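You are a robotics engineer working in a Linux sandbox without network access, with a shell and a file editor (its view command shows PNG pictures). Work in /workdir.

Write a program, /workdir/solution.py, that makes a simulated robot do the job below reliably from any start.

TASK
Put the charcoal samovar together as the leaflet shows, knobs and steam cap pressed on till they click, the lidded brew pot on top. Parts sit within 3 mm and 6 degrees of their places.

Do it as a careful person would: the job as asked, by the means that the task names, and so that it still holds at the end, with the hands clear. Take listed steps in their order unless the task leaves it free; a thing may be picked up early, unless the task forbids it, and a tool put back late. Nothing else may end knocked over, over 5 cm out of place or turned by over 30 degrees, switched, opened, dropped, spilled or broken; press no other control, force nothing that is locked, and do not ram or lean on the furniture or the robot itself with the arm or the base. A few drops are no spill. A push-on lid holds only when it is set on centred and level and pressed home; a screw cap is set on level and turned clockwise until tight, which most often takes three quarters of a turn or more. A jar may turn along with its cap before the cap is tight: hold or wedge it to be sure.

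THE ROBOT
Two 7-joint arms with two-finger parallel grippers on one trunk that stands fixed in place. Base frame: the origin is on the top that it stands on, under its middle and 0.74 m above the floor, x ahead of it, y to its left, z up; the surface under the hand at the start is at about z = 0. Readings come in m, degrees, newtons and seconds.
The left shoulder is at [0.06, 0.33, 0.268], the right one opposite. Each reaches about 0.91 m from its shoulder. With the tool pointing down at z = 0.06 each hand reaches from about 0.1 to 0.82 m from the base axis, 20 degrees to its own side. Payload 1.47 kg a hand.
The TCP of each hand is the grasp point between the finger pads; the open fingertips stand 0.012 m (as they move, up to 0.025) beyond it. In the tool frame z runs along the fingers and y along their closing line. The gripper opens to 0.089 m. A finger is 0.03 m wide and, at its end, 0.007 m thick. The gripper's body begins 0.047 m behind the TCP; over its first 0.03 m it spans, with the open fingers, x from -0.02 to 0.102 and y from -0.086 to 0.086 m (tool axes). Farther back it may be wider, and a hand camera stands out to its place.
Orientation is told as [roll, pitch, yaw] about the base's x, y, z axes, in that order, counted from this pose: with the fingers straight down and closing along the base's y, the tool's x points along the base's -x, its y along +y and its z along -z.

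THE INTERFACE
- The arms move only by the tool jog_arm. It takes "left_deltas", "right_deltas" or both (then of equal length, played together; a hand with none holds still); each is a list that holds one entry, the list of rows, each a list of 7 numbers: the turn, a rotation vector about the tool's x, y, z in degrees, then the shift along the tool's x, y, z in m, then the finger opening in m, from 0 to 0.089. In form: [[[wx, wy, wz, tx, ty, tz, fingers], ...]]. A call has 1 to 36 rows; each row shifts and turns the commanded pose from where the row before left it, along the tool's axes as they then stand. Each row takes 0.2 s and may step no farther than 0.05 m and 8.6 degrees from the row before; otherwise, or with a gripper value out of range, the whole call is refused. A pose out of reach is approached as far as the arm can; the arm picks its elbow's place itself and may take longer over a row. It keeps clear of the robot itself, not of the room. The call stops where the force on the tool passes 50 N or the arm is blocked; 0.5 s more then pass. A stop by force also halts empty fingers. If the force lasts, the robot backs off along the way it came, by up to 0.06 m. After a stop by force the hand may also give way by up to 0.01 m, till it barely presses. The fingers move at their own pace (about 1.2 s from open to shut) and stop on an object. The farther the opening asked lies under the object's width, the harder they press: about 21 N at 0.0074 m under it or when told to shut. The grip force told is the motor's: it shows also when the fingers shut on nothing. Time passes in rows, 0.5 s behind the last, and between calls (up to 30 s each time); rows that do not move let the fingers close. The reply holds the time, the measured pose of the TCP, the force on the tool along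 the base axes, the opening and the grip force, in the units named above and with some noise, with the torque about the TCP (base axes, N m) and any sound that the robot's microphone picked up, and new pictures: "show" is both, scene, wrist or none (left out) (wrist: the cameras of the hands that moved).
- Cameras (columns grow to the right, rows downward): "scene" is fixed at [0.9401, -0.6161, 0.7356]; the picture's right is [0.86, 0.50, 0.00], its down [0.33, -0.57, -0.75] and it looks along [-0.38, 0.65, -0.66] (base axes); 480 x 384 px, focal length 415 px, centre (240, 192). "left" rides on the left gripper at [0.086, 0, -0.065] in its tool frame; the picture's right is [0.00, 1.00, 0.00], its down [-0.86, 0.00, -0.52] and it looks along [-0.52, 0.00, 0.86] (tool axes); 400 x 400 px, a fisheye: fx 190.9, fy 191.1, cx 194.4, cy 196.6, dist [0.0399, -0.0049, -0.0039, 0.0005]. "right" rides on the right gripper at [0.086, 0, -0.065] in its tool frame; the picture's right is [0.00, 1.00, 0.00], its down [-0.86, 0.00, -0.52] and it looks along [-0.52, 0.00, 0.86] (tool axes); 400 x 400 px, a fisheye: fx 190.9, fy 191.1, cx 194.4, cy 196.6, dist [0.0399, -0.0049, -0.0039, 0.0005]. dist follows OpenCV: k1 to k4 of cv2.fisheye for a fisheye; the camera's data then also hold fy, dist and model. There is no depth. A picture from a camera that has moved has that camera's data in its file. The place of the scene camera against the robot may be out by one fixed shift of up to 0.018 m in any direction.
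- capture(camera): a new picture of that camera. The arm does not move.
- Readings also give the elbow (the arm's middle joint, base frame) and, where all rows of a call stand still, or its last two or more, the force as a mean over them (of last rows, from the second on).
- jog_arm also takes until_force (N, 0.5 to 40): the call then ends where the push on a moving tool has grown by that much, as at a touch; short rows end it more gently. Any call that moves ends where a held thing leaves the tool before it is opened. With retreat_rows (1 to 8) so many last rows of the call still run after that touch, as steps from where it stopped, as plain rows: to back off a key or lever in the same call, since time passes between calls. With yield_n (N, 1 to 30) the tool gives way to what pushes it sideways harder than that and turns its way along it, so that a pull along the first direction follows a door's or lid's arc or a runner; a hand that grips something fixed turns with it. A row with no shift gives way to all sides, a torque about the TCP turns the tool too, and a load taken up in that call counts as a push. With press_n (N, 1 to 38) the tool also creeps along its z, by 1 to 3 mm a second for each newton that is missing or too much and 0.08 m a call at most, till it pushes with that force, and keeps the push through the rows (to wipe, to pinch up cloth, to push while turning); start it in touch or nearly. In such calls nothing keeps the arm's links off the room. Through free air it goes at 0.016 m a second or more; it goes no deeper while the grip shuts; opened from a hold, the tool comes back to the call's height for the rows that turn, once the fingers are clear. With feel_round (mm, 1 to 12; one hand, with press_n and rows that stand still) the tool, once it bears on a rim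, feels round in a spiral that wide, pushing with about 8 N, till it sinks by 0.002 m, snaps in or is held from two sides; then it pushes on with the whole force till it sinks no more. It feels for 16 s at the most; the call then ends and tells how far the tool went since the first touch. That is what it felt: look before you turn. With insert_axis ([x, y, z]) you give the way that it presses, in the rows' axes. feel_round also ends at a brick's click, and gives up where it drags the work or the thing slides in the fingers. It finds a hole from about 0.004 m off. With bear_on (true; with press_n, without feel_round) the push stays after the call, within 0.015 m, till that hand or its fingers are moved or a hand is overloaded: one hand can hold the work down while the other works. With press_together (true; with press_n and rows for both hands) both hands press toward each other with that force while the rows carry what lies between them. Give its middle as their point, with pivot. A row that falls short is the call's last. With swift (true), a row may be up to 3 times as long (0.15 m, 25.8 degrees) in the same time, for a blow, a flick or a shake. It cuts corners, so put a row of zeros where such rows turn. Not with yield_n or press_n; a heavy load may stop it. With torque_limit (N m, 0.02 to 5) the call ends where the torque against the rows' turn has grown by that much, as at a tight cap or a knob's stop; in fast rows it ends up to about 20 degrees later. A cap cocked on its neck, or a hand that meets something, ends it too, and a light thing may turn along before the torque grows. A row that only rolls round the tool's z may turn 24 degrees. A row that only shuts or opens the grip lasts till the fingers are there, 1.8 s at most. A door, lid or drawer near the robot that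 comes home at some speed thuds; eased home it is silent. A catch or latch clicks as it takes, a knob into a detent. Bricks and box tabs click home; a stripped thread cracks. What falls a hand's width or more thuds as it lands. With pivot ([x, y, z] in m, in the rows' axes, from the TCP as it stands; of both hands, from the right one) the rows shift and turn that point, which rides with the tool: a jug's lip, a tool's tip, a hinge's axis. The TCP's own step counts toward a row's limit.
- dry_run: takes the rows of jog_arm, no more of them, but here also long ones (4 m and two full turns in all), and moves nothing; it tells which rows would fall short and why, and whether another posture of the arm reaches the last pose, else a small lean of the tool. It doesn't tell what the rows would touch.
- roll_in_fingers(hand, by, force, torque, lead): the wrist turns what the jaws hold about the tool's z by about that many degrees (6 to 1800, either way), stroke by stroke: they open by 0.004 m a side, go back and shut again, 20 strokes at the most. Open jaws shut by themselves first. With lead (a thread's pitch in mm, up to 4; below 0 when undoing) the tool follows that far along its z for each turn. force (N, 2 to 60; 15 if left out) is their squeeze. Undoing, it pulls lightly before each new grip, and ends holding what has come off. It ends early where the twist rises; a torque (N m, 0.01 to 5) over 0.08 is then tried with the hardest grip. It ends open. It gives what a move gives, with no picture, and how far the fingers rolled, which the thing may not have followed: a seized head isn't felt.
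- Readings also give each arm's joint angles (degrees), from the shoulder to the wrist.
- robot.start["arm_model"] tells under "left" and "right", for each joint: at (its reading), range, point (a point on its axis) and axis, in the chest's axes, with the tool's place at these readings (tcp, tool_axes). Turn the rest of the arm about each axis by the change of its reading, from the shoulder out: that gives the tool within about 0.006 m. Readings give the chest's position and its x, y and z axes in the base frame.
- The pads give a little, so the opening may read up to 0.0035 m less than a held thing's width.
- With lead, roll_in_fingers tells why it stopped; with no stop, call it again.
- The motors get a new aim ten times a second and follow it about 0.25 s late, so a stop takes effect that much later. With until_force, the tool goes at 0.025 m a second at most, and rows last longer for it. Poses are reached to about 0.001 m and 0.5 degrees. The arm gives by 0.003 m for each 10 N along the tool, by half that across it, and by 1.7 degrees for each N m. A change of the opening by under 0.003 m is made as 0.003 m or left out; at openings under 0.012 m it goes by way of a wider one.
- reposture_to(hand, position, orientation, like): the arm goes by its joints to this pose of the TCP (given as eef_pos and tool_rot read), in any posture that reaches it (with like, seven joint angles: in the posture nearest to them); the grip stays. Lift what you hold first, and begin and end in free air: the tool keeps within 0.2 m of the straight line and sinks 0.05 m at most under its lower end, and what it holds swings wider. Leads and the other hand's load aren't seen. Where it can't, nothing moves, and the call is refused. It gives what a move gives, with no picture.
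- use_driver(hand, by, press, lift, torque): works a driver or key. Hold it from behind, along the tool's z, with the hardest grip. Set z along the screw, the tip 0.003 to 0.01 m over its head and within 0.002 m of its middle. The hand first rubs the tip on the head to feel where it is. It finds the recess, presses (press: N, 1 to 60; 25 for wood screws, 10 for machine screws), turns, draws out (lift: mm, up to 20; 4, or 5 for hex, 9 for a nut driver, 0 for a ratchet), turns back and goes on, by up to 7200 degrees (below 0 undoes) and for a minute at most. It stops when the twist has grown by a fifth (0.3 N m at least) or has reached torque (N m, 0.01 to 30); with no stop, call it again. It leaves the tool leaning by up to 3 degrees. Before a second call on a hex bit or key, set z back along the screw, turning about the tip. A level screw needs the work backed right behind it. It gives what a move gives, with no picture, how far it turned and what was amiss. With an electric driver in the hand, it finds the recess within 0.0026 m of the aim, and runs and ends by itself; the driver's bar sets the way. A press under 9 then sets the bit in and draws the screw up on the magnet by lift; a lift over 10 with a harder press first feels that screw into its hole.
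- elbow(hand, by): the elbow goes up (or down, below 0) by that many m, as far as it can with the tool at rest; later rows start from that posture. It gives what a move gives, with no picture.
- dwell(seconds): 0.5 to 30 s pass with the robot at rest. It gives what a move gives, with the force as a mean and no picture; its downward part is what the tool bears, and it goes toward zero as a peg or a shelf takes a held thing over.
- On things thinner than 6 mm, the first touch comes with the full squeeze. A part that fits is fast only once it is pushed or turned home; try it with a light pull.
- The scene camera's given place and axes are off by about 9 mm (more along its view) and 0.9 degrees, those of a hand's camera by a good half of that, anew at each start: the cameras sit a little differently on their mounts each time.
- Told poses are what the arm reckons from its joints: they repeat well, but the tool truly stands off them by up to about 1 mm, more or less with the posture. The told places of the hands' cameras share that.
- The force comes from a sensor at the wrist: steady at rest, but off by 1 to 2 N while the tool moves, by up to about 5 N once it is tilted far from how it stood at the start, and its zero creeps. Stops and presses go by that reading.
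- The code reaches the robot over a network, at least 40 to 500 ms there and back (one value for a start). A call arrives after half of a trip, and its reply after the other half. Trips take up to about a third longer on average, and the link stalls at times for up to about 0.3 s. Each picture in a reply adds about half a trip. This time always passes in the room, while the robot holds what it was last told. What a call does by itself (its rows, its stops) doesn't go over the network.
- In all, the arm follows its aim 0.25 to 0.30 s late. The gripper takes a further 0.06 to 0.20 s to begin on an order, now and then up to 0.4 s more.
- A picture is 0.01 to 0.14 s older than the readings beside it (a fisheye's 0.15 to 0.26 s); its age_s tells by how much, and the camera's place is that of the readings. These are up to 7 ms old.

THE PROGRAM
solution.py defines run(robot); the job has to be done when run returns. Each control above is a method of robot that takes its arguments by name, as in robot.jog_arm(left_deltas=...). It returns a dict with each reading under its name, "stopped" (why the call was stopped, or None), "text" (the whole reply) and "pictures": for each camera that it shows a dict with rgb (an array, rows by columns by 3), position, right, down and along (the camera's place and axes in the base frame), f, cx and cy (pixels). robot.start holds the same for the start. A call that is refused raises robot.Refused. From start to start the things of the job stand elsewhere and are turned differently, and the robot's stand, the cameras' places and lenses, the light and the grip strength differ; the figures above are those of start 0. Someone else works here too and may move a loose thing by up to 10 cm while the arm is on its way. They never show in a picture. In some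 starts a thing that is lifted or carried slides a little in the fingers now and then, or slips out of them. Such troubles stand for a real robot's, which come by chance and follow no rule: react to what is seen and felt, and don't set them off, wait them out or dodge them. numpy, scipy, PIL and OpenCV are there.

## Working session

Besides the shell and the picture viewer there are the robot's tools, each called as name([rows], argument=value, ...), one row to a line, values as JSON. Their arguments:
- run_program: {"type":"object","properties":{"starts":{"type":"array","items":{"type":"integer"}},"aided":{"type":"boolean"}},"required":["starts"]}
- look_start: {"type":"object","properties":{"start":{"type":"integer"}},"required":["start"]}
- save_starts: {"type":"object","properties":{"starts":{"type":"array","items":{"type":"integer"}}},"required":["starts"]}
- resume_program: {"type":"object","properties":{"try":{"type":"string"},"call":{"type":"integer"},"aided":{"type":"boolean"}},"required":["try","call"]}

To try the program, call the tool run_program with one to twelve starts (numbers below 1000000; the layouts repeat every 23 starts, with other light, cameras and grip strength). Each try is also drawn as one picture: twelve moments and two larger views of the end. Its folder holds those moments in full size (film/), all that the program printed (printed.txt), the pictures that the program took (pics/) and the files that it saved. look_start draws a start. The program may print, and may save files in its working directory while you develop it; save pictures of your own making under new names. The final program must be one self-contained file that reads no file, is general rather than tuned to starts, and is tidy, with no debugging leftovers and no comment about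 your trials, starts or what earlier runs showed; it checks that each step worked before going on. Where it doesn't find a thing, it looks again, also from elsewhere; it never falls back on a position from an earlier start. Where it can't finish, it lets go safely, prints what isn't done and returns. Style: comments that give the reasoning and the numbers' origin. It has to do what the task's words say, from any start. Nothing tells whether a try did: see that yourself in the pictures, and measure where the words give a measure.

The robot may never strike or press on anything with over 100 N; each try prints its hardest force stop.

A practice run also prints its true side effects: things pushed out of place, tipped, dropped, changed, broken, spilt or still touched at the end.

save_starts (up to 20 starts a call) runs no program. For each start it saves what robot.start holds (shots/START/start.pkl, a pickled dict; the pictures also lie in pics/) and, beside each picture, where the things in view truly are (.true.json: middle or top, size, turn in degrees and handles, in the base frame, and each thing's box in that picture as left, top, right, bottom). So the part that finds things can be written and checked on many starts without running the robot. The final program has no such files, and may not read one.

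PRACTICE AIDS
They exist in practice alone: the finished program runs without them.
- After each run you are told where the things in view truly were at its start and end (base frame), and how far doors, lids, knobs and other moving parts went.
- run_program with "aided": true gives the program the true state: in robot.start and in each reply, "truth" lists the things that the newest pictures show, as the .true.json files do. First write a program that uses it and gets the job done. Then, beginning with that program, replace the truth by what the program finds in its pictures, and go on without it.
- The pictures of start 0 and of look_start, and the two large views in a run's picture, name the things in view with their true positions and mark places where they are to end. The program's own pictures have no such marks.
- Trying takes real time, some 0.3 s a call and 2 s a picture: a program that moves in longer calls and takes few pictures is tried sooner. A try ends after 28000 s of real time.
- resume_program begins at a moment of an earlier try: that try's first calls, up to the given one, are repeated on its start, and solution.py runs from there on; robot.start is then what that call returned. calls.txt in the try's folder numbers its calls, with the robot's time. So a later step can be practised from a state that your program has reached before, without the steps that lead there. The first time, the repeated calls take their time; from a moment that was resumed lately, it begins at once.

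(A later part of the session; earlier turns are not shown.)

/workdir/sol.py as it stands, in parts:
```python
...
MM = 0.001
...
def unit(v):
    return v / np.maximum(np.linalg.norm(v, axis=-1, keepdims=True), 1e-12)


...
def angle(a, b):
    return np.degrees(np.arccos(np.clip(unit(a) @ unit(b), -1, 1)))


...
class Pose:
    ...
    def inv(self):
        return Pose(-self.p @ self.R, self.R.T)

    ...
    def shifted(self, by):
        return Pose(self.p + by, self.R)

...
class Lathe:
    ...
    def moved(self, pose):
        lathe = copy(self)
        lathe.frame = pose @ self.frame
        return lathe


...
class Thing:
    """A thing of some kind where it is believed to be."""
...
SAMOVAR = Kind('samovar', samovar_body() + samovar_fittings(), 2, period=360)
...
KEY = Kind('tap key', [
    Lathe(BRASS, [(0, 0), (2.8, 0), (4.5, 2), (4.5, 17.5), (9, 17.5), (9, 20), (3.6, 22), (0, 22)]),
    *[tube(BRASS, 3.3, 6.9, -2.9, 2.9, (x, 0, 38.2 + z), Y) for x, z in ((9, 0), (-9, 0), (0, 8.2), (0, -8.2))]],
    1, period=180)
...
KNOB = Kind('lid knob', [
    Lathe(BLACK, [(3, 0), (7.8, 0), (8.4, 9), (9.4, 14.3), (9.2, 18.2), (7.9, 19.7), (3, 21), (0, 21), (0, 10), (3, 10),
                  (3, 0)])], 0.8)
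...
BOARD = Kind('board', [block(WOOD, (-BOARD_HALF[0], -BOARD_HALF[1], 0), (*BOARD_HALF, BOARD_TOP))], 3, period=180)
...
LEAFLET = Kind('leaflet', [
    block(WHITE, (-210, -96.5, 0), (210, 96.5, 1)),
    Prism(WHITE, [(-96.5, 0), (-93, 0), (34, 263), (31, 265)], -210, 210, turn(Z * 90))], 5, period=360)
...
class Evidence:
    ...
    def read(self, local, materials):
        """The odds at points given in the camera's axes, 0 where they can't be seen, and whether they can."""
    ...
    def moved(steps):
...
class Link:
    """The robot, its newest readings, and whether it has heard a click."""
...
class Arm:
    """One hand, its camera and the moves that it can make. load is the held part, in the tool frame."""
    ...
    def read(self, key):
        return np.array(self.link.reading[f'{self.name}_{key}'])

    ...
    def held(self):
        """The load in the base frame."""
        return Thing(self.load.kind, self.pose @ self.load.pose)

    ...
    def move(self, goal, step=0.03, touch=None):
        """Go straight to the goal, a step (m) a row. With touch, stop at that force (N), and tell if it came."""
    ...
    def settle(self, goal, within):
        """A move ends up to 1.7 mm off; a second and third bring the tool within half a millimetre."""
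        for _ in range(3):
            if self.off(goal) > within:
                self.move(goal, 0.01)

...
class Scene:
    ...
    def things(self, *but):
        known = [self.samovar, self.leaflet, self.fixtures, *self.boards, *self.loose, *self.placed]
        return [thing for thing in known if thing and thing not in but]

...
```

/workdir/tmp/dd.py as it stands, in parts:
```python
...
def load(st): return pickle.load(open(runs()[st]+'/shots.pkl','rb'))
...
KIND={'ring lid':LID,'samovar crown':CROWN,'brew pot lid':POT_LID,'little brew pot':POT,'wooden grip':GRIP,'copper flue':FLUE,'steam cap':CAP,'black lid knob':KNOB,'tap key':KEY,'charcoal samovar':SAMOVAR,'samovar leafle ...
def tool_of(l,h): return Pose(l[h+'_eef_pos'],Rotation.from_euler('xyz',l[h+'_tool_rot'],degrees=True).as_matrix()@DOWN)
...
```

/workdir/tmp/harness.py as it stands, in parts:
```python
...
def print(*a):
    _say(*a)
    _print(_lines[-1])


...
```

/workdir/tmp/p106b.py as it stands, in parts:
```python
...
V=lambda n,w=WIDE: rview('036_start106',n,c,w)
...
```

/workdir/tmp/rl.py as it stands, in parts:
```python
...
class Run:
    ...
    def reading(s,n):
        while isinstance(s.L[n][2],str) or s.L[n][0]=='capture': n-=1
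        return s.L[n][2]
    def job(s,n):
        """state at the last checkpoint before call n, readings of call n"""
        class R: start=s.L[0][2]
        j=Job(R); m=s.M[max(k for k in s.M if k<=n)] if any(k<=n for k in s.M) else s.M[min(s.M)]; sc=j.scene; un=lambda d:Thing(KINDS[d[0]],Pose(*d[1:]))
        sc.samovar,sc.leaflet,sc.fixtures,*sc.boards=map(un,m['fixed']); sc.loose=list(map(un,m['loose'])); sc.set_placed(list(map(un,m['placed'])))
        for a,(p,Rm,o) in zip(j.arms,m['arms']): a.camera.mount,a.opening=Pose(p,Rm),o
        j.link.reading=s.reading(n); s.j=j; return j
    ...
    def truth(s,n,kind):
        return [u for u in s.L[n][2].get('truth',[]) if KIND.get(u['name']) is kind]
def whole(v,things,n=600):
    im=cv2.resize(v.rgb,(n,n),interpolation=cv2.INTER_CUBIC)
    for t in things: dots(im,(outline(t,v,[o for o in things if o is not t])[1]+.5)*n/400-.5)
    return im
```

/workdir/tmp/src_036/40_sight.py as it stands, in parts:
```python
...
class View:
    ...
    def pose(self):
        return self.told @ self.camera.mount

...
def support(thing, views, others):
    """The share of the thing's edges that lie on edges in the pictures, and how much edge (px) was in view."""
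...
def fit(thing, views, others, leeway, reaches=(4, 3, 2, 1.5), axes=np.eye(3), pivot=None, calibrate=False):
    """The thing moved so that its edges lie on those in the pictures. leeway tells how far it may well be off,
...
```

View /workdir/tmp/a.png

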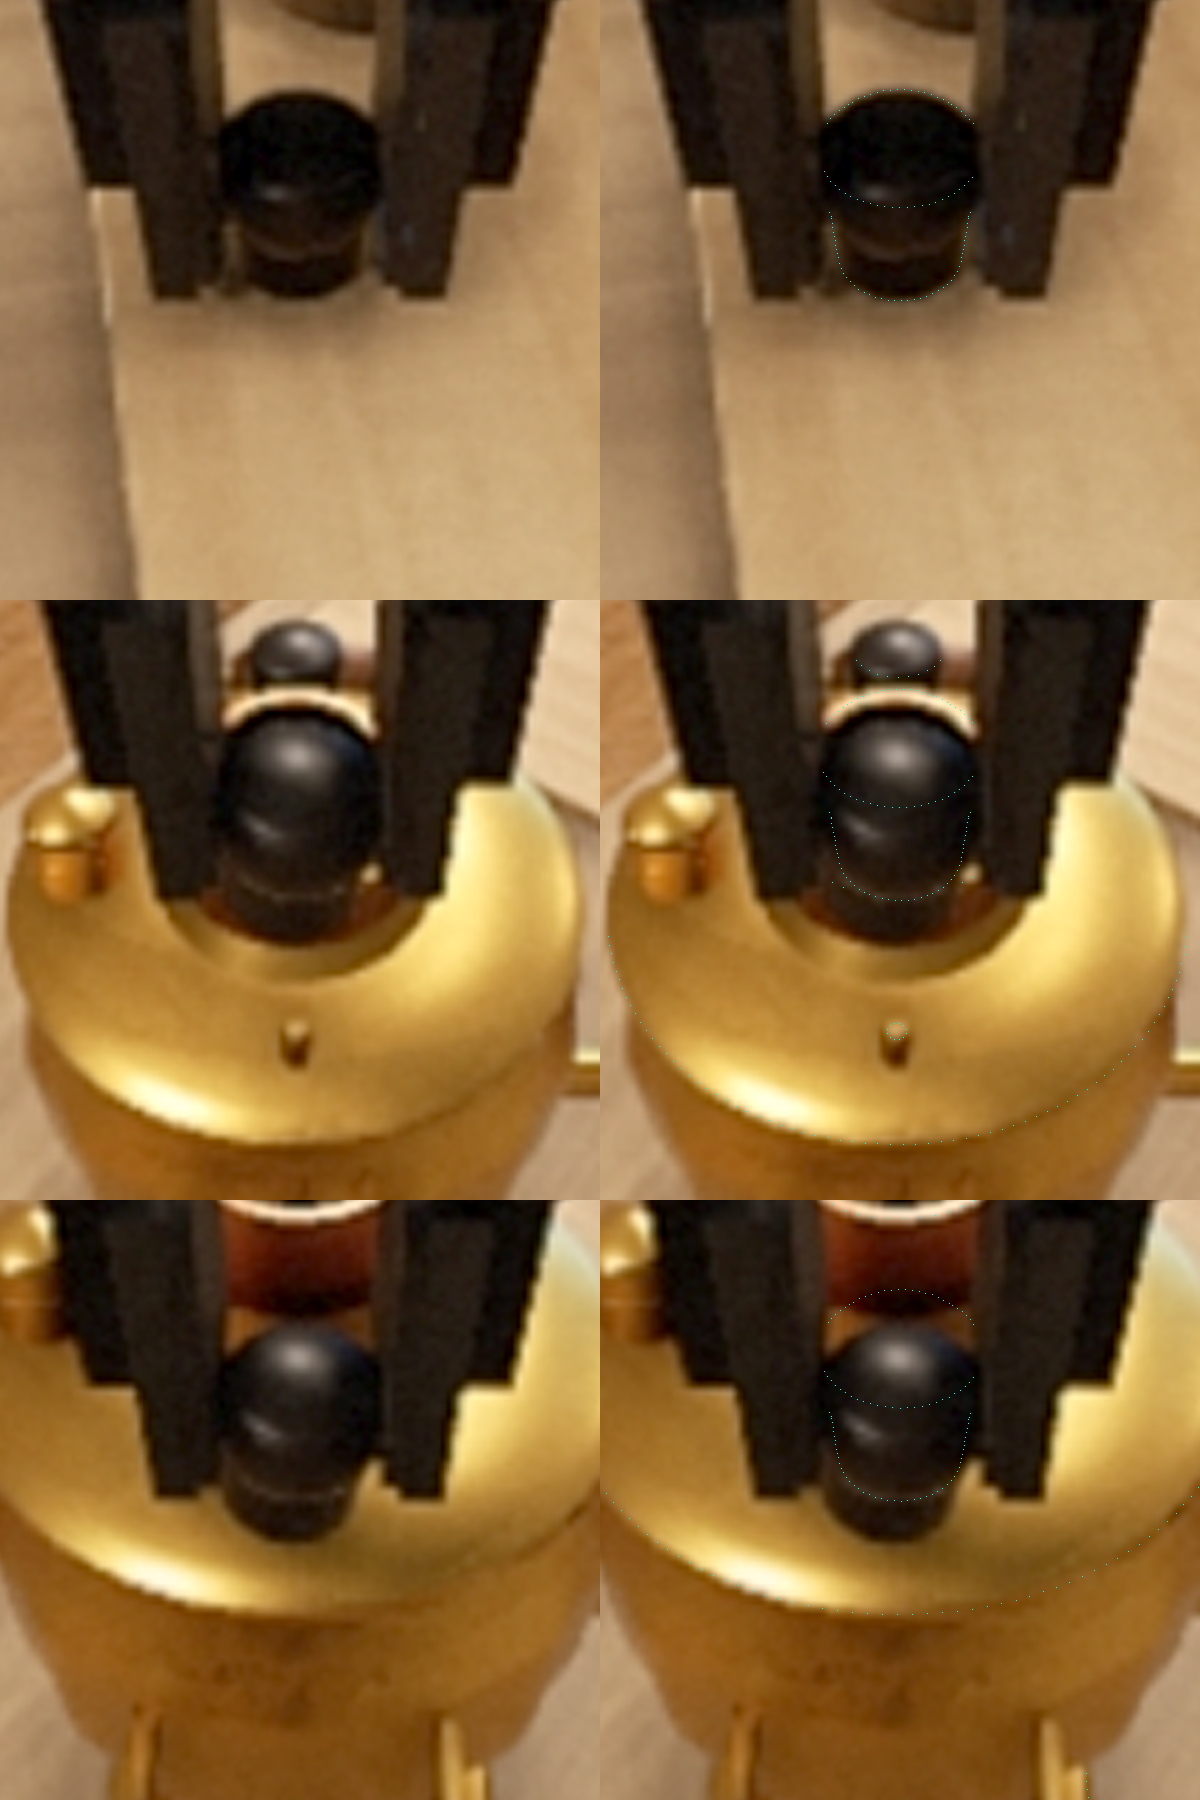

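```bash
cd /workdir; sed -n '150,319p' src/40_sight.py; cat >> tmp/p106b.py <<'EOF'
for n in (568,571):
    view=V(n,.0196); held=Thing(KNOB,view.tool@load); others=sc.things()
    tool, pivot = view.tool, held.pose.inv(view.tool(Z * 0.015))
    line = tool.R[:, 1]; forward = unit(np.cross(line, Z)); axes = np.column_stack([forward, line, np.cross(forward, line)])
    print(n,'held',np.round(support(held,[view],others),2).tolist(), axes[:,2])
    leeway = np.array([0.5 * MM, 0.3 * MM, 2.5 * MM, 0.5, 1.5, 0])
    for sink in (0,.003,.005,.007,.009):
        slid = Thing(held.kind, held.pose.shifted(-sink*Z))
        part = fit(slid, [view], others, leeway, axes=axes, pivot=pivot)
        print(sink,np.round(support(slid,[view],others),2).tolist(),(part.middle-held.middle)@tool.R*1e3,np.round(support(part,[view],others),2).tolist())
EOF
./py tmp/p106b.py | tail -12
```

```text
        self.rays = view.rays(pixels)
        self.density = likelihoods(tones(sample(view.image, pixels)) - view.wood)
        # Where nothing is known, it is mostly wood, beyond the table the floor, and now and then anything else.
        spots = self.pose.p[0] + self.rays[:, 0] * self.pose.p[2] / np.maximum(-self.rays[:, 2], 0.01)
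        self.rival = (0.6 * self.density[WOOD] + np.where(spots > FAR_EDGE - 0.01, 0.4, 0.01) * self.density[FLOOR]
                      + 0.01 * self.density.sum(0) + 0.004)
        self.depth = np.where(view.shows(pixels), view.hand_depth(self.rays), 0)
        self.depth[np.isfinite(self.depth)] = 0
        for thing in things:
            self.explain(thing)

    def explain(self, thing):
        """From now on the thing hides what is behind it, and its own colour is no news in front of it."""
        distance, material = thing.cast(self.pose.p, self.rays)
        hit = np.flatnonzero(distance < self.depth)
        self.depth[hit] = distance[hit] + 0.002
        if thing.kind is LEAFLET:  # printed in all colours
            self.rival[hit] = self.density[:, hit].max(0)
        else:
            self.rival[hit] = np.maximum(self.density[material[hit], hit], 0.3 * self.rival[hit])
        self.__dict__.pop('odds', None)

    @cached_property
    def odds(self):
        """From -1, surely not that material, to 1."""
        return (self.density - self.rival) / (self.density + self.rival)

    def read(self, local, materials):
        """The odds at points given in the camera's axes, 0 where they can't be seen, and whether they can."""
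        column, row = np.moveaxis((self.view.pixels_of(local) - self.corner) / self.step + 0.5, -1, 0)
        inside = (column >= 0) & (column < self.columns) & (row >= 0) & (row < self.rows)
        index = (row.astype(int) * self.columns + column.astype(int)) * inside
        seen = inside & (np.einsum('...i,...i', local, local) < self.depth[index] ** 2)
        return self.odds[materials, index] * seen, seen


def likeness(kind, middles, turns, evidence):
    """For each guess of where the thing's middle is and how it is turned: the odds summed over the area that it
    would cover in the pictures, and that area. Both are solid angles."""
    points, materials, shown = kind.dots
    points = (points - kind.middle).astype(np.float32)
    score, area = np.zeros((2, len(middles)))
    for e in evidence:
        sight = np.einsum('nij,ni->nj', turns, e.pose.p - middles)
        weight = shown[(sight @ SIGHTS.T).argmax(1)]
        local = points @ (turns.transpose(0, 2, 1) @ e.pose.R).astype(np.float32)
        odds, seen = e.read(local + e.pose.inv(middles).astype(np.float32)[:, None], materials)
        near = 1 / (sight * sight).sum(1)
        score += (weight * odds).sum(1) * near
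        area += (weight * seen).sum(1) * near
    return score, area


def climb(kind, middles, turns, evidence, leeway, ground=None, rounds=9, keep=4):
    """Improve all guesses side by side by a pattern search whose steps shrink from the leeway, dropping the worst
    as it goes. With a ground, each guess is let down onto it. Gives things, the best first."""

    def moved(steps):
        n, tries = steps.shape[:2]
        R = Rotation.from_rotvec(steps[..., 3:].reshape(-1, 3), degrees=True).as_matrix() @ np.repeat(turns, tries, 0)
        p = (middles[:, None] + steps[..., :3]).reshape(-1, 3)
        if ground:
            points = (kind.dots[0] - kind.middle) @ R.transpose(0, 2, 1) + p[:, None]
            p[:, 2] += (ground(points) - points[..., 2]).max(1)
        return p.reshape(n, tries, 3), R.reshape(n, tries, 3, 3), likeness(kind, p, R, evidence)[0].reshape(n, tries)

    middles, turns, scores = (a[:, 0] for a in moved(np.zeros((len(middles), 1, 6))))
    axes = np.diag(leeway)[(leeway > 0) & ((np.arange(6) != 2) | (ground is None))]
    for k in range(rounds):
        order = np.argsort(-scores)[:max(keep, int(20 * 0.65 ** k))]
        middles, turns, scores = middles[order], turns[order], scores[order]
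        steps = axes * 0.78 ** k
        probes = moved(np.tile(np.vstack([steps, -steps]), (len(order), 1, 1)))
        ahead, behind = np.split(probes[2], 2, 1)
        bend = np.maximum(2 * scores[:, None] - ahead - behind, 0.5 * abs(ahead - behind) + 1e-12)
        leap = moved(((0.5 * (ahead - behind) / bend) @ steps)[:, None] * np.array([0.5, 1])[:, None])
        options = [np.concatenate([a[:, None], b, c], 1) for a, b, c in zip((middles, turns, scores), probes, leap)]
        middles, turns, scores = (a[np.arange(len(order)), options[2].argmax(1)] for a in options)
    return [Thing(kind, Pose(middles[i] - turns[i] @ kind.middle, turns[i])) for i in np.argsort(-scores)]


def match(thing, evidence):
    """The thing's summed odds, and their mean over what should be seen of it: near 1 if it is there."""
    score, area = likeness(thing.kind, thing.middle[None], thing.pose.R[None], evidence)
    return score[0], score[0] / (area[0] + 1e-4)


# ---------------------------------------------------------------- fitting things by their edges

def outline(thing, view, others):
    """The thing's edges that show in the view: points, pixels, directions along and across, and weights."""
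    shape, pose, eye = thing.kind.shape, thing.pose, view.pose.p
    points, tangents, valid = shape.edges(pose.inv(eye))
    points, tangents = pose(points[valid]), tangents[valid] @ pose.R.T
    pixels = view.project(points)
    run = (view.project(points + 0.1 * shape.spacing * tangents) - pixels) * 10
    length, distance = np.linalg.norm(run, axis=1), np.linalg.norm(points - eye, axis=1)
    keep = view.shows(pixels) & (length > 0.2)
    keep[keep] = thing.cast(eye, unit(points[keep] - eye))[0] > distance[keep] - 0.0003
    points, pixels, along, length, distance = points[keep], pixels[keep], unit(run[keep]), length[keep], distance[keep]
    across = along[:, ::-1] * (1, -1)
    sides = [view.rays(pixels + s * across) for s in (-1.5, 1.5)]
    keep = np.minimum(*(view.depth(rays, others) for rays in sides)) > distance - 0.001
    # An edge between two materials is sure to show; one within a material only by the shading.
    border = np.not_equal(*(thing.cast(eye, rays)[1] for rays in sides))
    weights = np.minimum(length, 1.5) / 1.5 * np.where(border, 1, 0.25)
    return points[keep], pixels[keep], along[keep], across[keep], weights[keep]


def find_edges(view, pixels, along, across, reach):
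    """The offset (px) of the nearby colour step across each model edge, and how clear it is, from 0 to 1."""
    offsets = np.arange(-reach - 1.25, reach + 1.3, 0.5)
    line = pixels[:, None] + offsets[:, None] * across[:, None]
    profile = sum(sample(view.image, line + k * along[:, None]) for k in (-1, 0, 1)) / 3
    step = np.linalg.norm(profile[:, 3:] - profile[:, :-3], axis=2)
    offsets = offsets[2:-3] + 0.25
    before, here, after = step[:, :-2], step[:, 1:-1], step[:, 2:]
    peaks = here * (here >= before) * (here > after)
    best = np.arange(len(step)), (peaks * np.exp(-0.85 * (offsets / reach) ** 2)).argmax(1)
    fine = 0.25 * (before - after)[best] / np.minimum((before - 2 * here + after)[best], -1e-6)
    # Grain gives steps of up to some 10 grey levels; 35 is a plain edge.
    return offsets[best[1]] + np.clip(fine, -0.25, 0.25), np.minimum(peaks[best] / 35, 1) * (peaks[best] > 10)


def support(thing, views, others):
    """The share of the thing's edges that lie on edges in the pictures, and how much edge (px) was in view."""
    found = total = 0.0
    for view in views:
        _, pixels, along, across, weights = outline(thing, view, others)
        offsets, clarity = find_edges(view, pixels, along, across, 2)
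        found += (weights * clarity * np.exp(-0.5 * (offsets / 0.7) ** 2)).sum()
        total += weights.sum()
    return found / (total + 1), 1.5 * total


def fit(thing, views, others, leeway, reaches=(4, 3, 2, 1.5), axes=np.eye(3), pivot=None, calibrate=False):
    """The thing moved so that its edges lie on those in the pictures. leeway tells how far it may well be off,
    along (m) and about (degrees) the axes, which run through its middle or a pivot in its own frame.
    With calibrate, the mounts of the cameras are corrected as well."""
    thing, pivot = Thing(thing.kind, thing.pose), thing.kind.middle if pivot is None else pivot
    cameras = list(dict.fromkeys(view.camera for view in views)) if calibrate else []
    # The mounts are said to be off by about 5 mm and half a degree.
    prior = np.maximum(np.concatenate([leeway] + [[0.006] * 3 + [0.8] * 3] * len(cameras)), 1e-7)
    gone = np.zeros(len(prior))
    for reach in reaches:
        slopes, errors, weights = [], [], []
        for view in views:
            points, pixels, along, across, weight = outline(thing, view, others)
            offsets, clarity = find_edges(view, pixels, along, across, reach)
            pull = np.column_stack([((view.project(points + 1e-5 * way) - pixels) * across).sum(1) / 1e-5
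                                    for way in (X, Y, Z)])
            slope = [pull @ axes, np.radians(np.cross(points - thing.pose(pivot), pull)) @ axes]
            for camera in cameras:
                own = -view.told.R * (camera is view.camera)
                slope += [pull @ own, np.radians(np.cross(points - view.pose.p, pull)) @ own]
            slopes.append(np.hstack(slope) * prior)
            errors.append(offsets)
            weights.append(weight * clarity ** 2)
        slope, error, weight = np.vstack(slopes), np.concatenate(errors), np.concatenate(weights)
        scale, step = max(0.5, reach / 3), np.zeros(len(prior))
        for _ in range(6):
            # Geman-McClure weights drop the wrong edges; neighbours err together, so four count as one.
            w = weight / (1 + ((error - slope @ step) / scale) ** 2) ** 2 / (4 * scale ** 2)
            step = np.linalg.solve((slope.T * w) @ slope + np.eye(len(prior)), (slope.T * w) @ error - gone)
        gone += step
        step = (step * prior).reshape(-1, 6)
        thing.pose = thing.pose.nudged((step[0].reshape(2, 3) @ axes.T).ravel(), pivot)
        for camera, change in zip(cameras, step[1:]):
            camera.mount = camera.mount.nudged(change)
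    return thing
568 held [0.3, 84.85] [0. 0. 1.]
0 [0.3, 84.85] [ 0.  -0.  -0.4] [0.33, 84.26]
0.003 [0.21, 86.05] [-0.   0.1  1.9] [0.43, 83.69]
0.005 [0.33, 85.3] [-0.1  0.1  2. ] [0.44, 84.67]
0.007 [0.14, 84.52] [0.2 0.  8.8] [0.28, 86.31]
0.009 [0.27, 86.01] [0.1 0.1 9.7] [0.28, 88.36]
571 held [0.19, 84.85] [-0. -0.  1.]
0 [0.19, 84.85] [0.1 0.  0.1] [0.19, 85.8]
0.003 [0.16, 85.09] [ 0.1 -0.   5.1] [0.37, 84.35]
0.005 [0.35, 84.34] [ 0.  -0.   5.2] [0.36, 84.22]
0.007 [0.23, 83.56] [0.1 0.  8.8] [0.41, 86.18]
0.009 [0.41, 86.01] [-0.  0.  9.] [0.41, 86.0]
```

```bash
cd /workdir; cp solution.py tmp/solution_before.py; cat sol.py > solution.py; cat >> solution.py <<'EOF'


def run(robot):
    np.set_printoptions(precision=1, suppress=True, linewidth=200)
    link = Link(robot)
    link.reading = dict(link.reading)
    import pickle
    link.reading.update({k: v for k, v in pickle.load(open('/workdir/shots/106/start.pkl', 'rb')).items() if k in ('arm_model', 'chest position', 'chest axes')})
    arm = Arm(link, 'right')
    arm.opening = 0

    def tell(tag):
        r = robot.capture(camera='right')
        print(tag, 'tool', arm.pose.p * 1e3, 'w', arm.width, 'F', arm.read('ft_force'), link.reading.get('heard'))
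        for u in r['truth']:
            if u['name'] in ('black lid knob', 'ring lid'):
                print('    ', u)
    tell('start')
    start = arm.pose
    for hop in [(1.4, -0.2), (1.4, 1.3), (2.9, -0.2), (0, -0.2)]:
        over = start.shifted(np.array([*hop, -2]) * MM)
        arm.settle(over, 0.4)
        arm.move(over.shifted(-Z * 0.02), 0.002, 3)
        tell(f'touch {hop}')
        arm.move(over, 0.005)
EOF
```

```text
(no output)
```

resume_program(try="036_start106", call=571, aided=true)

```text
start 106: the program ran to its end; ended at 1377 s after 23 calls; force stops 0; side effects: coal knob0 is still touched; picture: runs/039_start106/film.png
truly, at the start (base frame, m): charcoal samovar middle [0.521, -0.04, 0.075], turned -54.0 degrees; copper flue middle [0.432, -0.243, 0.07], turned -76.0 degrees; ring lid middle [0.438, 0.214, 0.026], turned -178.0 degrees; tap key middle [0.669, -0.287, 0.037], turned -49.0 degrees; wooden grip middle [0.434, -0.338, 0.019], turned 49.0 degrees; wooden grip middle [0.647, -0.444, 0.019], turned -75.0 degrees; samovar crown middle [0.512, 0.325, 0.027], turned -73.0 degrees; little brew pot middle [0.652, 0.215, 0.036], turned -100.0 degrees; brew pot lid middle [0.674, 0.366, 0.018], turned -130.0 degrees; black lid knob middle [0.516, -0.424, 0.021], turned 180.0 degrees; black lid knob middle [0.618, -0.312, 0.021], turned -68.0 degrees; steam cap middle [0.529, -0.328, 0.019], turned -136.0 degrees; samovar leaflet middle [0.213, -0.047, 0.133], turned 86.0 degrees; polishing board middle [0.55, -0.331, 0.015], turned 88.0 degrees; drying board middle [0.54, 0.235, 0.005], turned 90.0 degrees
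truly, at the end (base frame, m): charcoal samovar middle [0.521, -0.04, 0.075], turned -54.0 degrees; copper flue middle [0.544, -0.023, 0.126], turned -85.0 degrees; ring lid middle [0.545, -0.023, 0.159], turned -54.0 degrees; tap key middle [0.473, -0.075, 0.099], turned -54.0 degrees; wooden grip middle [0.594, -0.095, 0.126], turned 126.0 degrees; wooden grip middle [0.492, 0.047, 0.126], turned -54.0 degrees; samovar crown middle [0.512, 0.325, 0.027], turned -73.0 degrees; little brew pot middle [0.652, 0.215, 0.036], turned -100.0 degrees; brew pot lid middle [0.674, 0.366, 0.018], turned -129.0 degrees; black lid knob middle [0.515, 0.016, 0.18], turned -44.0 degrees; black lid knob middle [0.568, -0.055, 0.167], turned -156.0 degrees; steam cap middle [0.577, 0.001, 0.165], turned 93.0 degrees; drying board middle [0.54, 0.235, 0.005], turned 90.0 degrees; samovar leaflet middle [0.213, -0.047, 0.133], turned 86.0 degrees; gilt-rimmed glass middle [0.338, 0.535, 0.051], turned 90.0 degrees; glass holder middle [0.422, 0.508, 0.038], turned 90.0 degrees
tre': [0.545, -0.023, 0.159], 'size': [0.108, 0.108, 0.032], 'yaw': -54.0, 'tilt': 0, 'foot_top_z': [0.143, 0.175]}
     {'name': 'black lid knob', 'centre': [0.516, 0.016, 0.182], 'size': [0.02, 0.02, 0.021], 'yaw': -44.0, 'tilt': 7, 'foot_top_z': [0.17, 0.194]}
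     {'name': 'black lid knob', 'centre': [0.568, -0.055, 0.167], 'size': [0.02, 0.02, 0.021], 'yaw': -156.0, 'tilt': 0, 'foot_top_z': [0.156, 0.177]}
touch (1.4, -0.2) tool [522.2  10.1 198. ] w 0.0188 F [ 0.6 -0.9  1.4] None
     {'name': 'ring lid', 'centre': [0.545, -0.023, 0.159], 'size': [0.108, 0.108, 0.032], 'yaw': -54.0, 'tilt': 0, 'foot_top_z': [0.143, 0.175]}
     {'name': 'black lid knob', 'centre': [0.517, 0.015, 0.175], 'size': [0.02, 0.02, 0.021], 'yaw': -44.0, 'tilt': 7, 'foot_top_z': [0.163, 0.187]}
     {'name': 'black lid knob', 'centre': [0.568, -0.055, 0.167], 'size': [0.02, 0.02, 0.021], 'yaw': -156.0, 'tilt': 0, 'foot_top_z': [0.156, 0.177]}
touch (1.4, 1.3) tool [521.7  11.4 198. ] w 0.0188 F [ 0.7 -1.1  1.7] None
     {'name': 'ring lid', 'centre': [0.545, -0.023, 0.159], 'size': [0.108, 0.108, 0.032], 'yaw': -54.0, 'tilt': 0, 'foot_top_z': [0.143, 0.175]}
     {'name': 'black lid knob', 'centre': [0.517, 0.017, 0.175], 'size': [0.02, 0.02, 0.021], 'yaw': -44.0, 'tilt': 7, 'foot_top_z': [0.162, 0.187]}
     {'name': 'black lid knob', 'centre': [0.568, -0.055, 0.167], 'size': [0.02, 0.02, 0.021], 'yaw': -156.0, 'tilt': 0, 'foot_top_z': [0.156, 0.177]}
touch (2.9, -0.2) tool [523.5   9.9 198.3] w 0.0192 F [ 0.3 -1.   1.5] None
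     {'name': 'ring lid', 'centre': [0.545, -0.023, 0.159], 'size': [0.108, 0.108, 0.032], 'yaw': -54.0, 'tilt': 0, 'foot_top_z': [0.143, 0.175]}
     {'name': 'black lid knob', 'centre': [0.518, 0.015, 0.175], 'size': [0.02, 0.02, 0.021], 'yaw': -44.0, 'tilt': 6, 'foot_top_z': [0.163, 0.187]}
     {'name': 'black lid knob', 'centre': [0.568, -0.055, 0.167], 'size': [0.02, 0.02, 0.021], 'yaw': -156.0, 'tilt': 0, 'foot_top_z': [0.156, 0.177]}
touch (0, -0.2) tool [520.6  10.5 197.9] w 0.0192 F [ 0.7 -0.9  1.5] None
     {'name': 'ring lid', 'centre': [0.545, -0.023, 0.159], 'size': [0.108, 0.108, 0.032], 'yaw': -54.0, 'tilt': 0, 'foot_top_z': [0.143, 0.175]}
     {'name': 'black lid knob', 'centre': [0.516, 0.016, 0.174], 'size': [0.02, 0.02, 0.021], 'yaw': -45.0, 'tilt': 7, 'foot_top_z': [0.162, 0.186]}
     {'name': 'black lid knob', 'centre': [0.568, -0.055, 0.167], 'size': [0.02, 0.02, 0.021], 'yaw': -156.0, 'tilt': 0, 'foot_top_z': [0.156, 0.177]}
```

```bash
cd /workdir; cat > tmp/slides.py <<'EOF'
"""true in-hand motion between the picture at rest and later ones, from aided logs"""
from dd import *
import re
tot=0
for d in sorted(glob.glob('runs/0*')):
    try: L=pickle.load(open(d+'/log.pkl','rb'))
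    except Exception: continue
    last=None; ref={}; 
    for n,(name,a,r) in enumerate(L):
        if isinstance(r,str): continue
        if name!='capture': last=r; 
        if name=='jog_arm':
            for h in('left','right'):
                if h+'_deltas' in a and a[h+'_deltas'][0][-1][6]>0: ref.pop(h,None)
        if name!='capture' or not r.get('truth'): continue
        h=a['camera']; w=last[h+'_grip_width']
        if not(.004<w<.07) or last[h+'_gripper_force']<10: continue
        tool=tool_of(last,h)
        us=[u for u in r['truth'] if KIND.get(u['name']) not in(None,SAMOVAR,BOARD,LEAFLET)]
        if not us: continue
        u=min(us,key=lambda u:np.linalg.norm(u['centre']-tool(Z*.02)))
        if np.linalg.norm(u['centre']-tool.p)>.09: continue
        loc=tool.inv(np.array(u['centre']))*1e3
        if h not in ref or ref[h][0]!=u['name']: ref[h]=u['name'],loc,u['tilt'],tool; tot+=1; continue
        m=loc-ref[h][1]
        if np.linalg.norm(m)>2.2:
            print(d[5:],n,u['name'],'moved(tool)',np.round(m,1),'tilt',ref[h][2],'->',u['tilt'],'lean',round(angle(ref[h][3].axis,-Z)),round(angle(tool.axis,-Z)),'down(tool)',np.round(-tool.R[2],1))
            ref[h]=u['name'],loc,u['tilt'],tool
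print(tot)
EOF
./py tmp/slides.py
```

```text
019_start25 230 copper flue moved(tool) [ 2.3 -0.2  0.1] tilt 0 -> 0 lean 0 0 down(tool) [-0.  0.  1.]
019_start25 315 steam cap moved(tool) [-2.4 -0.1 -0.4] tilt 3 -> 3 lean 0 0 down(tool) [-0. -0.  1.]
019_start53 214 tap key moved(tool) [-0.3 -2.3  0.4] tilt 108 -> 102 lean 8 0 down(tool) [0. 0. 1.]
019_start53 277 tap key moved(tool) [-0.3  2.3  0.4] tilt 1 -> 1 lean 0 1 down(tool) [-0. -0.  1.]
019_start53 471 black lid knob moved(tool) [ 2.4 -0.3 -0.1] tilt 0 -> 0 lean 0 0 down(tool) [ 0. -0.  1.]
021_start36 364 ring lid moved(tool) [-0.6 -0.7  3. ] tilt 0 -> 0 lean 0 0 down(tool) [ 0. -0.  1.]
021_start36 610 samovar crown moved(tool) [2.2 0.2 1. ] tilt 180 -> 81 lean 40 56 down(tool) [-0.8  0.3  0.6]
021_start36 745 brew pot lid moved(tool) [ 2.  -0.5  2.5] tilt 0 -> 0 lean 0 0 down(tool) [ 0. -0.  1.]
022_start49 493 black lid knob moved(tool) [-0.6  1.4  1.7] tilt 0 -> 0 lean 10 10 down(tool) [-0.2  0.   1. ]
024_start70 146 tap key moved(tool) [-2.2 -0.4  0.3] tilt 1 -> 1 lean 0 0 down(tool) [-0. -0.  1.]
024_start70 338 black lid knob moved(tool) [-0.1 -1.7  1.7] tilt 0 -> 1 lean 0 0 down(tool) [0. 0. 1.]
024_start70 341 black lid knob moved(tool) [-0.4  1.1 -2. ] tilt 1 -> 1 lean 0 0 down(tool) [ 0. -0.  1.]
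024_start79 389 wooden grip moved(tool) [ 1.8 -1.4  0.5] tilt 1 -> 14 lean 1 15 down(tool) [0.  0.3 1. ]
024_start87 638 tap key moved(tool) [-2.5  0.2 -0.7] tilt 71 -> 1 lean 41 30 down(tool) [-0.5 -0.   0.9]
024_start88 73 wooden grip moved(tool) [-0.5  0.7  2.2] tilt 10 -> 9 lean 10 7 down(tool) [0.1 0.  1. ]
024_start88 498 black lid knob moved(tool) [ 0.4 -0.4  3.4] tilt 84 -> 95 lean 7 5 down(tool) [0.1 0.  1. ]
025_start75 208 tap key moved(tool) [-1.8  1.8  0.9] tilt 0 -> 1 lean 10 10 down(tool) [-0.2  0.   1. ]
025_start75 253 copper flue moved(tool) [ 1.   2.1 -0.3] tilt 0 -> 0 lean 0 0 down(tool) [ 0. -0.  1.]
025_start79 379 black lid knob moved(tool) [-1.3  1.9  0.3] tilt 0 -> 0 lean 10 11 down(tool) [ 0.2 -0.   1. ]
029_start75 458 black lid knob moved(tool) [ 1.1 -2.   0.6] tilt 81 -> 10 lean 15 56 down(tool) [-0.8 -0.   0.6]
038_start106 208 tap key moved(tool) [0.6 3.4 1.1] tilt 73 -> 0 lean 34 40 down(tool) [ 0.6 -0.   0.8]
316
```

```bash
cd /workdir; cut -c1-190 runs/038_start106/say.txt | sed -n '3,56p'; cat > tmp/k106.py <<'EOF'
from rl import *
r=Run('038_start106'); j=r.job(208)
for n in range(203,214):
    name,a,x=r.L[n]
    if name=='capture': print(n,'capture',r.truth(n,KEY)); continue
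    print(n,name,np.round(np.array(x['right_eef_pos'])*1e3,1),x['right_tool_rot'],x['right_ft_force'],x['right_grip_width'],x['stopped'],x.get('heard'),a.get('until_force'))
ims=[whole(r.view(n),[],600) for n in (200,203,208)if r.L[n][0]=='capture']
ks=[k for k in range(150,370) if r.L[k][0]=='capture']; print(ks)
EOF
./py tmp/k106.py
```

```text
[  46    83s]    samovar [544.3 -23.2  75. ] tilt 0 yaw -54
[  46    83s]    leaflet [210.3 -47.3 132.5] tilt 0 yaw 87
[  46    83s]    holders and rails [ 551.5 -329.9   19.5] tilt 0 yaw 88
[  46    83s]    board [ 551.5 -329.9    5. ] tilt 0 yaw 88
[  46    83s]    board [539.9 235.    5. ] tilt 0 yaw 90
[  46    83s]    ring lid [438.9 213.8  26.2] tilt 1 yaw -50
[  46    83s]    flue [ 432.7 -242.4   69.6] tilt 0 yaw 25
[  46    83s]    brew pot [652.6 214.   36.8] tilt 0 yaw -100
[  46    83s]    crown [512.8 325.   26.9] tilt 1 yaw -19
[  46    83s]    pot lid [674.7 365.6  18.5] tilt 34 yaw -10
[  46    83s]    tap key [ 670.3 -286.5   36.9] tilt 1 yaw 131
[  46    83s]    wooden grip [ 435.4 -337.7   17.1] tilt 89 yaw 49
[  46    83s]    wooden grip [ 648.7 -444.1   17.4] tilt 90 yaw 105
[  46    83s]    lid knob [ 517.1 -424.    18.2] tilt 3 yaw -3
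[  46    83s]    lid knob [ 619.4 -311.7   19.6] tilt 2 yaw -3
[  46    83s]    steam cap [ 531.  -327.1   17.6] tilt 6 yaw -11
[  46    83s] -- step 0 wooden grip
[  57   140s] examine wooden grip [ 435.2 -337.9   19.2] merit 0.72 d[1.2 0.1 0.2] yaw-0.5 tilt 0.7
[  57   140s] plan wooden grip seat right cost 0.6 lean 9 18 w 18.000000000000004 open 38 30 gcost 0.10
[  65   159s]   rest share 0.59 moved [ 0.  -0.1  0. ] [ 0.   0.2 -0. ] d[ 0.9 -0.5  0.2] yaw-0.5 tilt 0.8
[  66   162s]   taken w 18.1 grip 23.0 hover d[ 1.3 -0.1  0.2] yaw-0.8 tilt 0.7
[  69   167s]   load share 0.44 moved [0. 0. 0.] [0. 0. 0.] d[1.  0.6 0.7] yaw-0.5 tilt -0.1
[  69   167s]   track True [[0.72, 1110.4], [0.8, 210.53]] d[-0.8  0.1  0. ] yaw-0.3
[  72   172s]   load share 0.56 moved [0. 0. 0.] [0. 0. 0.] d[ 1.3 -0.   0.4] yaw0.0 tilt -0.1
[  72   172s]   track True [[0.6, 1001.22], [0.78, 190.31]] d[-0.3  0.1  0. ] yaw-0.2
[  76   180s]     touch 3 short by [ 0.6 -0.   9.4] F [0.5 0.  0.3]
[  87   199s]   track True [[0.62, 1544.02], [0.56, 253.03]] d[0.3 0.2 0. ] yaw-0.2
[  87   199s]   sits True [-0.5  0.1  0.4] deg 1.3 d[ 0.6  0.9 -0. ] yaw1.1 tilt -0.1
[  87   199s] DONE wooden grip cpu 47
[  87   199s] -- step 1 wooden grip
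[  99   230s] examine wooden grip [ 648.2 -446.5   19. ] merit 0.76 d[ 1.2 -0.5  0. ] yaw0.4 tilt 0.3
[  99   230s] plan wooden grip seat right cost 0.6 lean 0 15 w 18.000000000000004 open 38 30 gcost 0.10
[ 107   248s]   rest share 0.62 moved [-0.3 -0.1  0. ] [0.  0.4 0. ] d[ 0.6 -0.8  0. ] yaw-0.1 tilt 0.6
[ 108   251s]   taken w 17.7 grip 22.6 hover d[ 1.1 -1.3  0. ] yaw0.0 tilt 0.3
[ 112   258s]   load share 0.67 moved [0. 0. 0.] [0. 0. 0.] d[0.  0.1 0.3] yaw0.0 tilt -0.1
[ 112   258s]   track True [[0.62, 1043.47], [0.46, 172.99]] d[0.2 0.3 0. ] yaw-0.2
[ 114   262s]   load share 0.65 moved [0. 0. 0.] [0. 0. 0.] d[0.6 0.5 0.1] yaw0.0 tilt 0.4
[ 114   262s]   track True [[0.6, 980.61], [0.35, 177.16]] d[ 0.2 -0.   0. ] yaw-0.2
[ 118   270s]     touch 3 short by [0.7 0.5 8.8] F [-0.3 -0.3  1.2]
[ 129   289s]   track True [[0.61, 1602.43], [0.55, 267.66]] d[0.6 0.7 0. ] yaw-0.2
[ 129   289s]   sits True [-0.2  0.4  0.4] deg 0.3 d[ 0.3  0.1 -0. ] yaw-0.2 tilt 0.3
[ 129   289s] DONE wooden grip cpu 50
[ 129   289s] -- step 2 tap key
[ 141   319s] examine tap key [ 670.1 -287.4   36.6] merit 0.61 d[ 1.1 -0.4 -0.4] yaw-1.2
[ 141   319s] plan tap key seat right cost 0.5 lean 0 0 w 31.8 open 52 44 gcost 0.50
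[ 149   339s]   rest share 0.52 moved [-0.3  0.   0. ] [-0.2  0.1  0. ] d[ 0.8 -0.5 -0.4] tilt 0.1/2 yaw-1.2
[ 150   341s]   taken w 31.9 grip 22.9 hover d[ 1.  -0.2 -0.4] tilt 0.0/2 yaw-1.3
[ 151   343s] Trying again: the tap key slipped out of the fingers.
[ 151   343s] -- step 2 tap key
[ 164   373s] examine tap key [ 653.  -287.2   25. ] merit 0.00 d[ 40.  -78.2  13. ] tilt 84.4/73 yaw-77.2
[ 164   373s] SOUGHT tap key [ 613.6 -209.4   12.1]
[ 176   409s] examine tap key [ 613.7 -208.8   12. ] merit 0.56 d[ 0.7  0.2 -0. ] tilt 73.4/73 yaw0.2
[ 184   425s]   track True [[0.62, 1546.53], [0.57, 250.46]] d[0.5 0.  0. ] yaw-0.2
[ 184   425s]   sits True [-0.4 -0.   0.8] deg 1.3 d[0.8 0.6 0.4] yaw0.9 tilt -0.6
203 capture [{'name': 'tap key', 'centre': [0.612, -0.209, 0.012], 'size': [0.032, 0.018, 0.053], 'yaw': -19.0, 'tilt': 73, 'foot_top_z': [-0.006, 0.03]}]
204 jog_arm [ 614.  -202.4   59. ] [6.1, 33.1, -106.1] [-0.3, -0.6, -0.2] 0.0181 None None None
205 jog_arm [ 614.7 -202.2  233.7] [6.1, 33.2, -106.0] [0.1, -0.8, 0.0] 0.0181 None None None
206 reposture_to [ 549.3 -273.9  233.8] [-0.2, -40.3, 99.5] [0.1, 0.2, -0.5] 0.0181 None None None
207 jog_arm [ 549.  -272.8   71.3] [0.0, -40.2, 99.1] [0.2, 0.5, -0.2] 0.0181 None None 7
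208 capture [{'name': 'tap key', 'centre': [0.544, -0.25, 0.071], 'size': [0.032, 0.018, 0.053], 'yaw': -170.0, 'tilt': 0, 'foot_top_z': [0.045, 0.098]}]
209 jog_arm [ 549.7 -274.6   60.6] [0.6, -41.4, 99.2] [0.1, 0.5, -0.5] 0.0181 None None None
210 jog_arm [ 550.6 -274.5   40.2] [0.1, -41.5, 99.0] [0.0, 0.3, 0.1] 0.0181 stopped in row 12 (right hand): the force on the tool changed by as much as was asked; the commanded pose now lies on the row's line, as far along as the tool got None 3
211 jog_arm [ 549.9 -273.9   40.2] [0.1, -41.5, 99.0] [0.0, 0.3, 0.3] 0.0304 None None None
212 jog_arm [ 555.1 -303.6   73.8] [0.1, -41.5, 99.0] [0.2, 0.7, -0.3] 0.03 None None None
213 jog_arm [ 555.2 -303.8  198.9] [0.2, -41.6, 98.9] [0.0, 0.7, -0.2] 0.03 None None None
[156, 160, 164, 168, 172, 176, 180, 184, 188, 192, 197, 203, 208, 217, 221, 225, 229, 233, 237, 242, 246, 250, 253, 255, 257, 259, 261, 263, 266, 268, 270, 272, 274, 276, 279, 283, 287, 301, 305, 309, 313, 317, 321, 333, 337, 341, 354, 358, 362]
```

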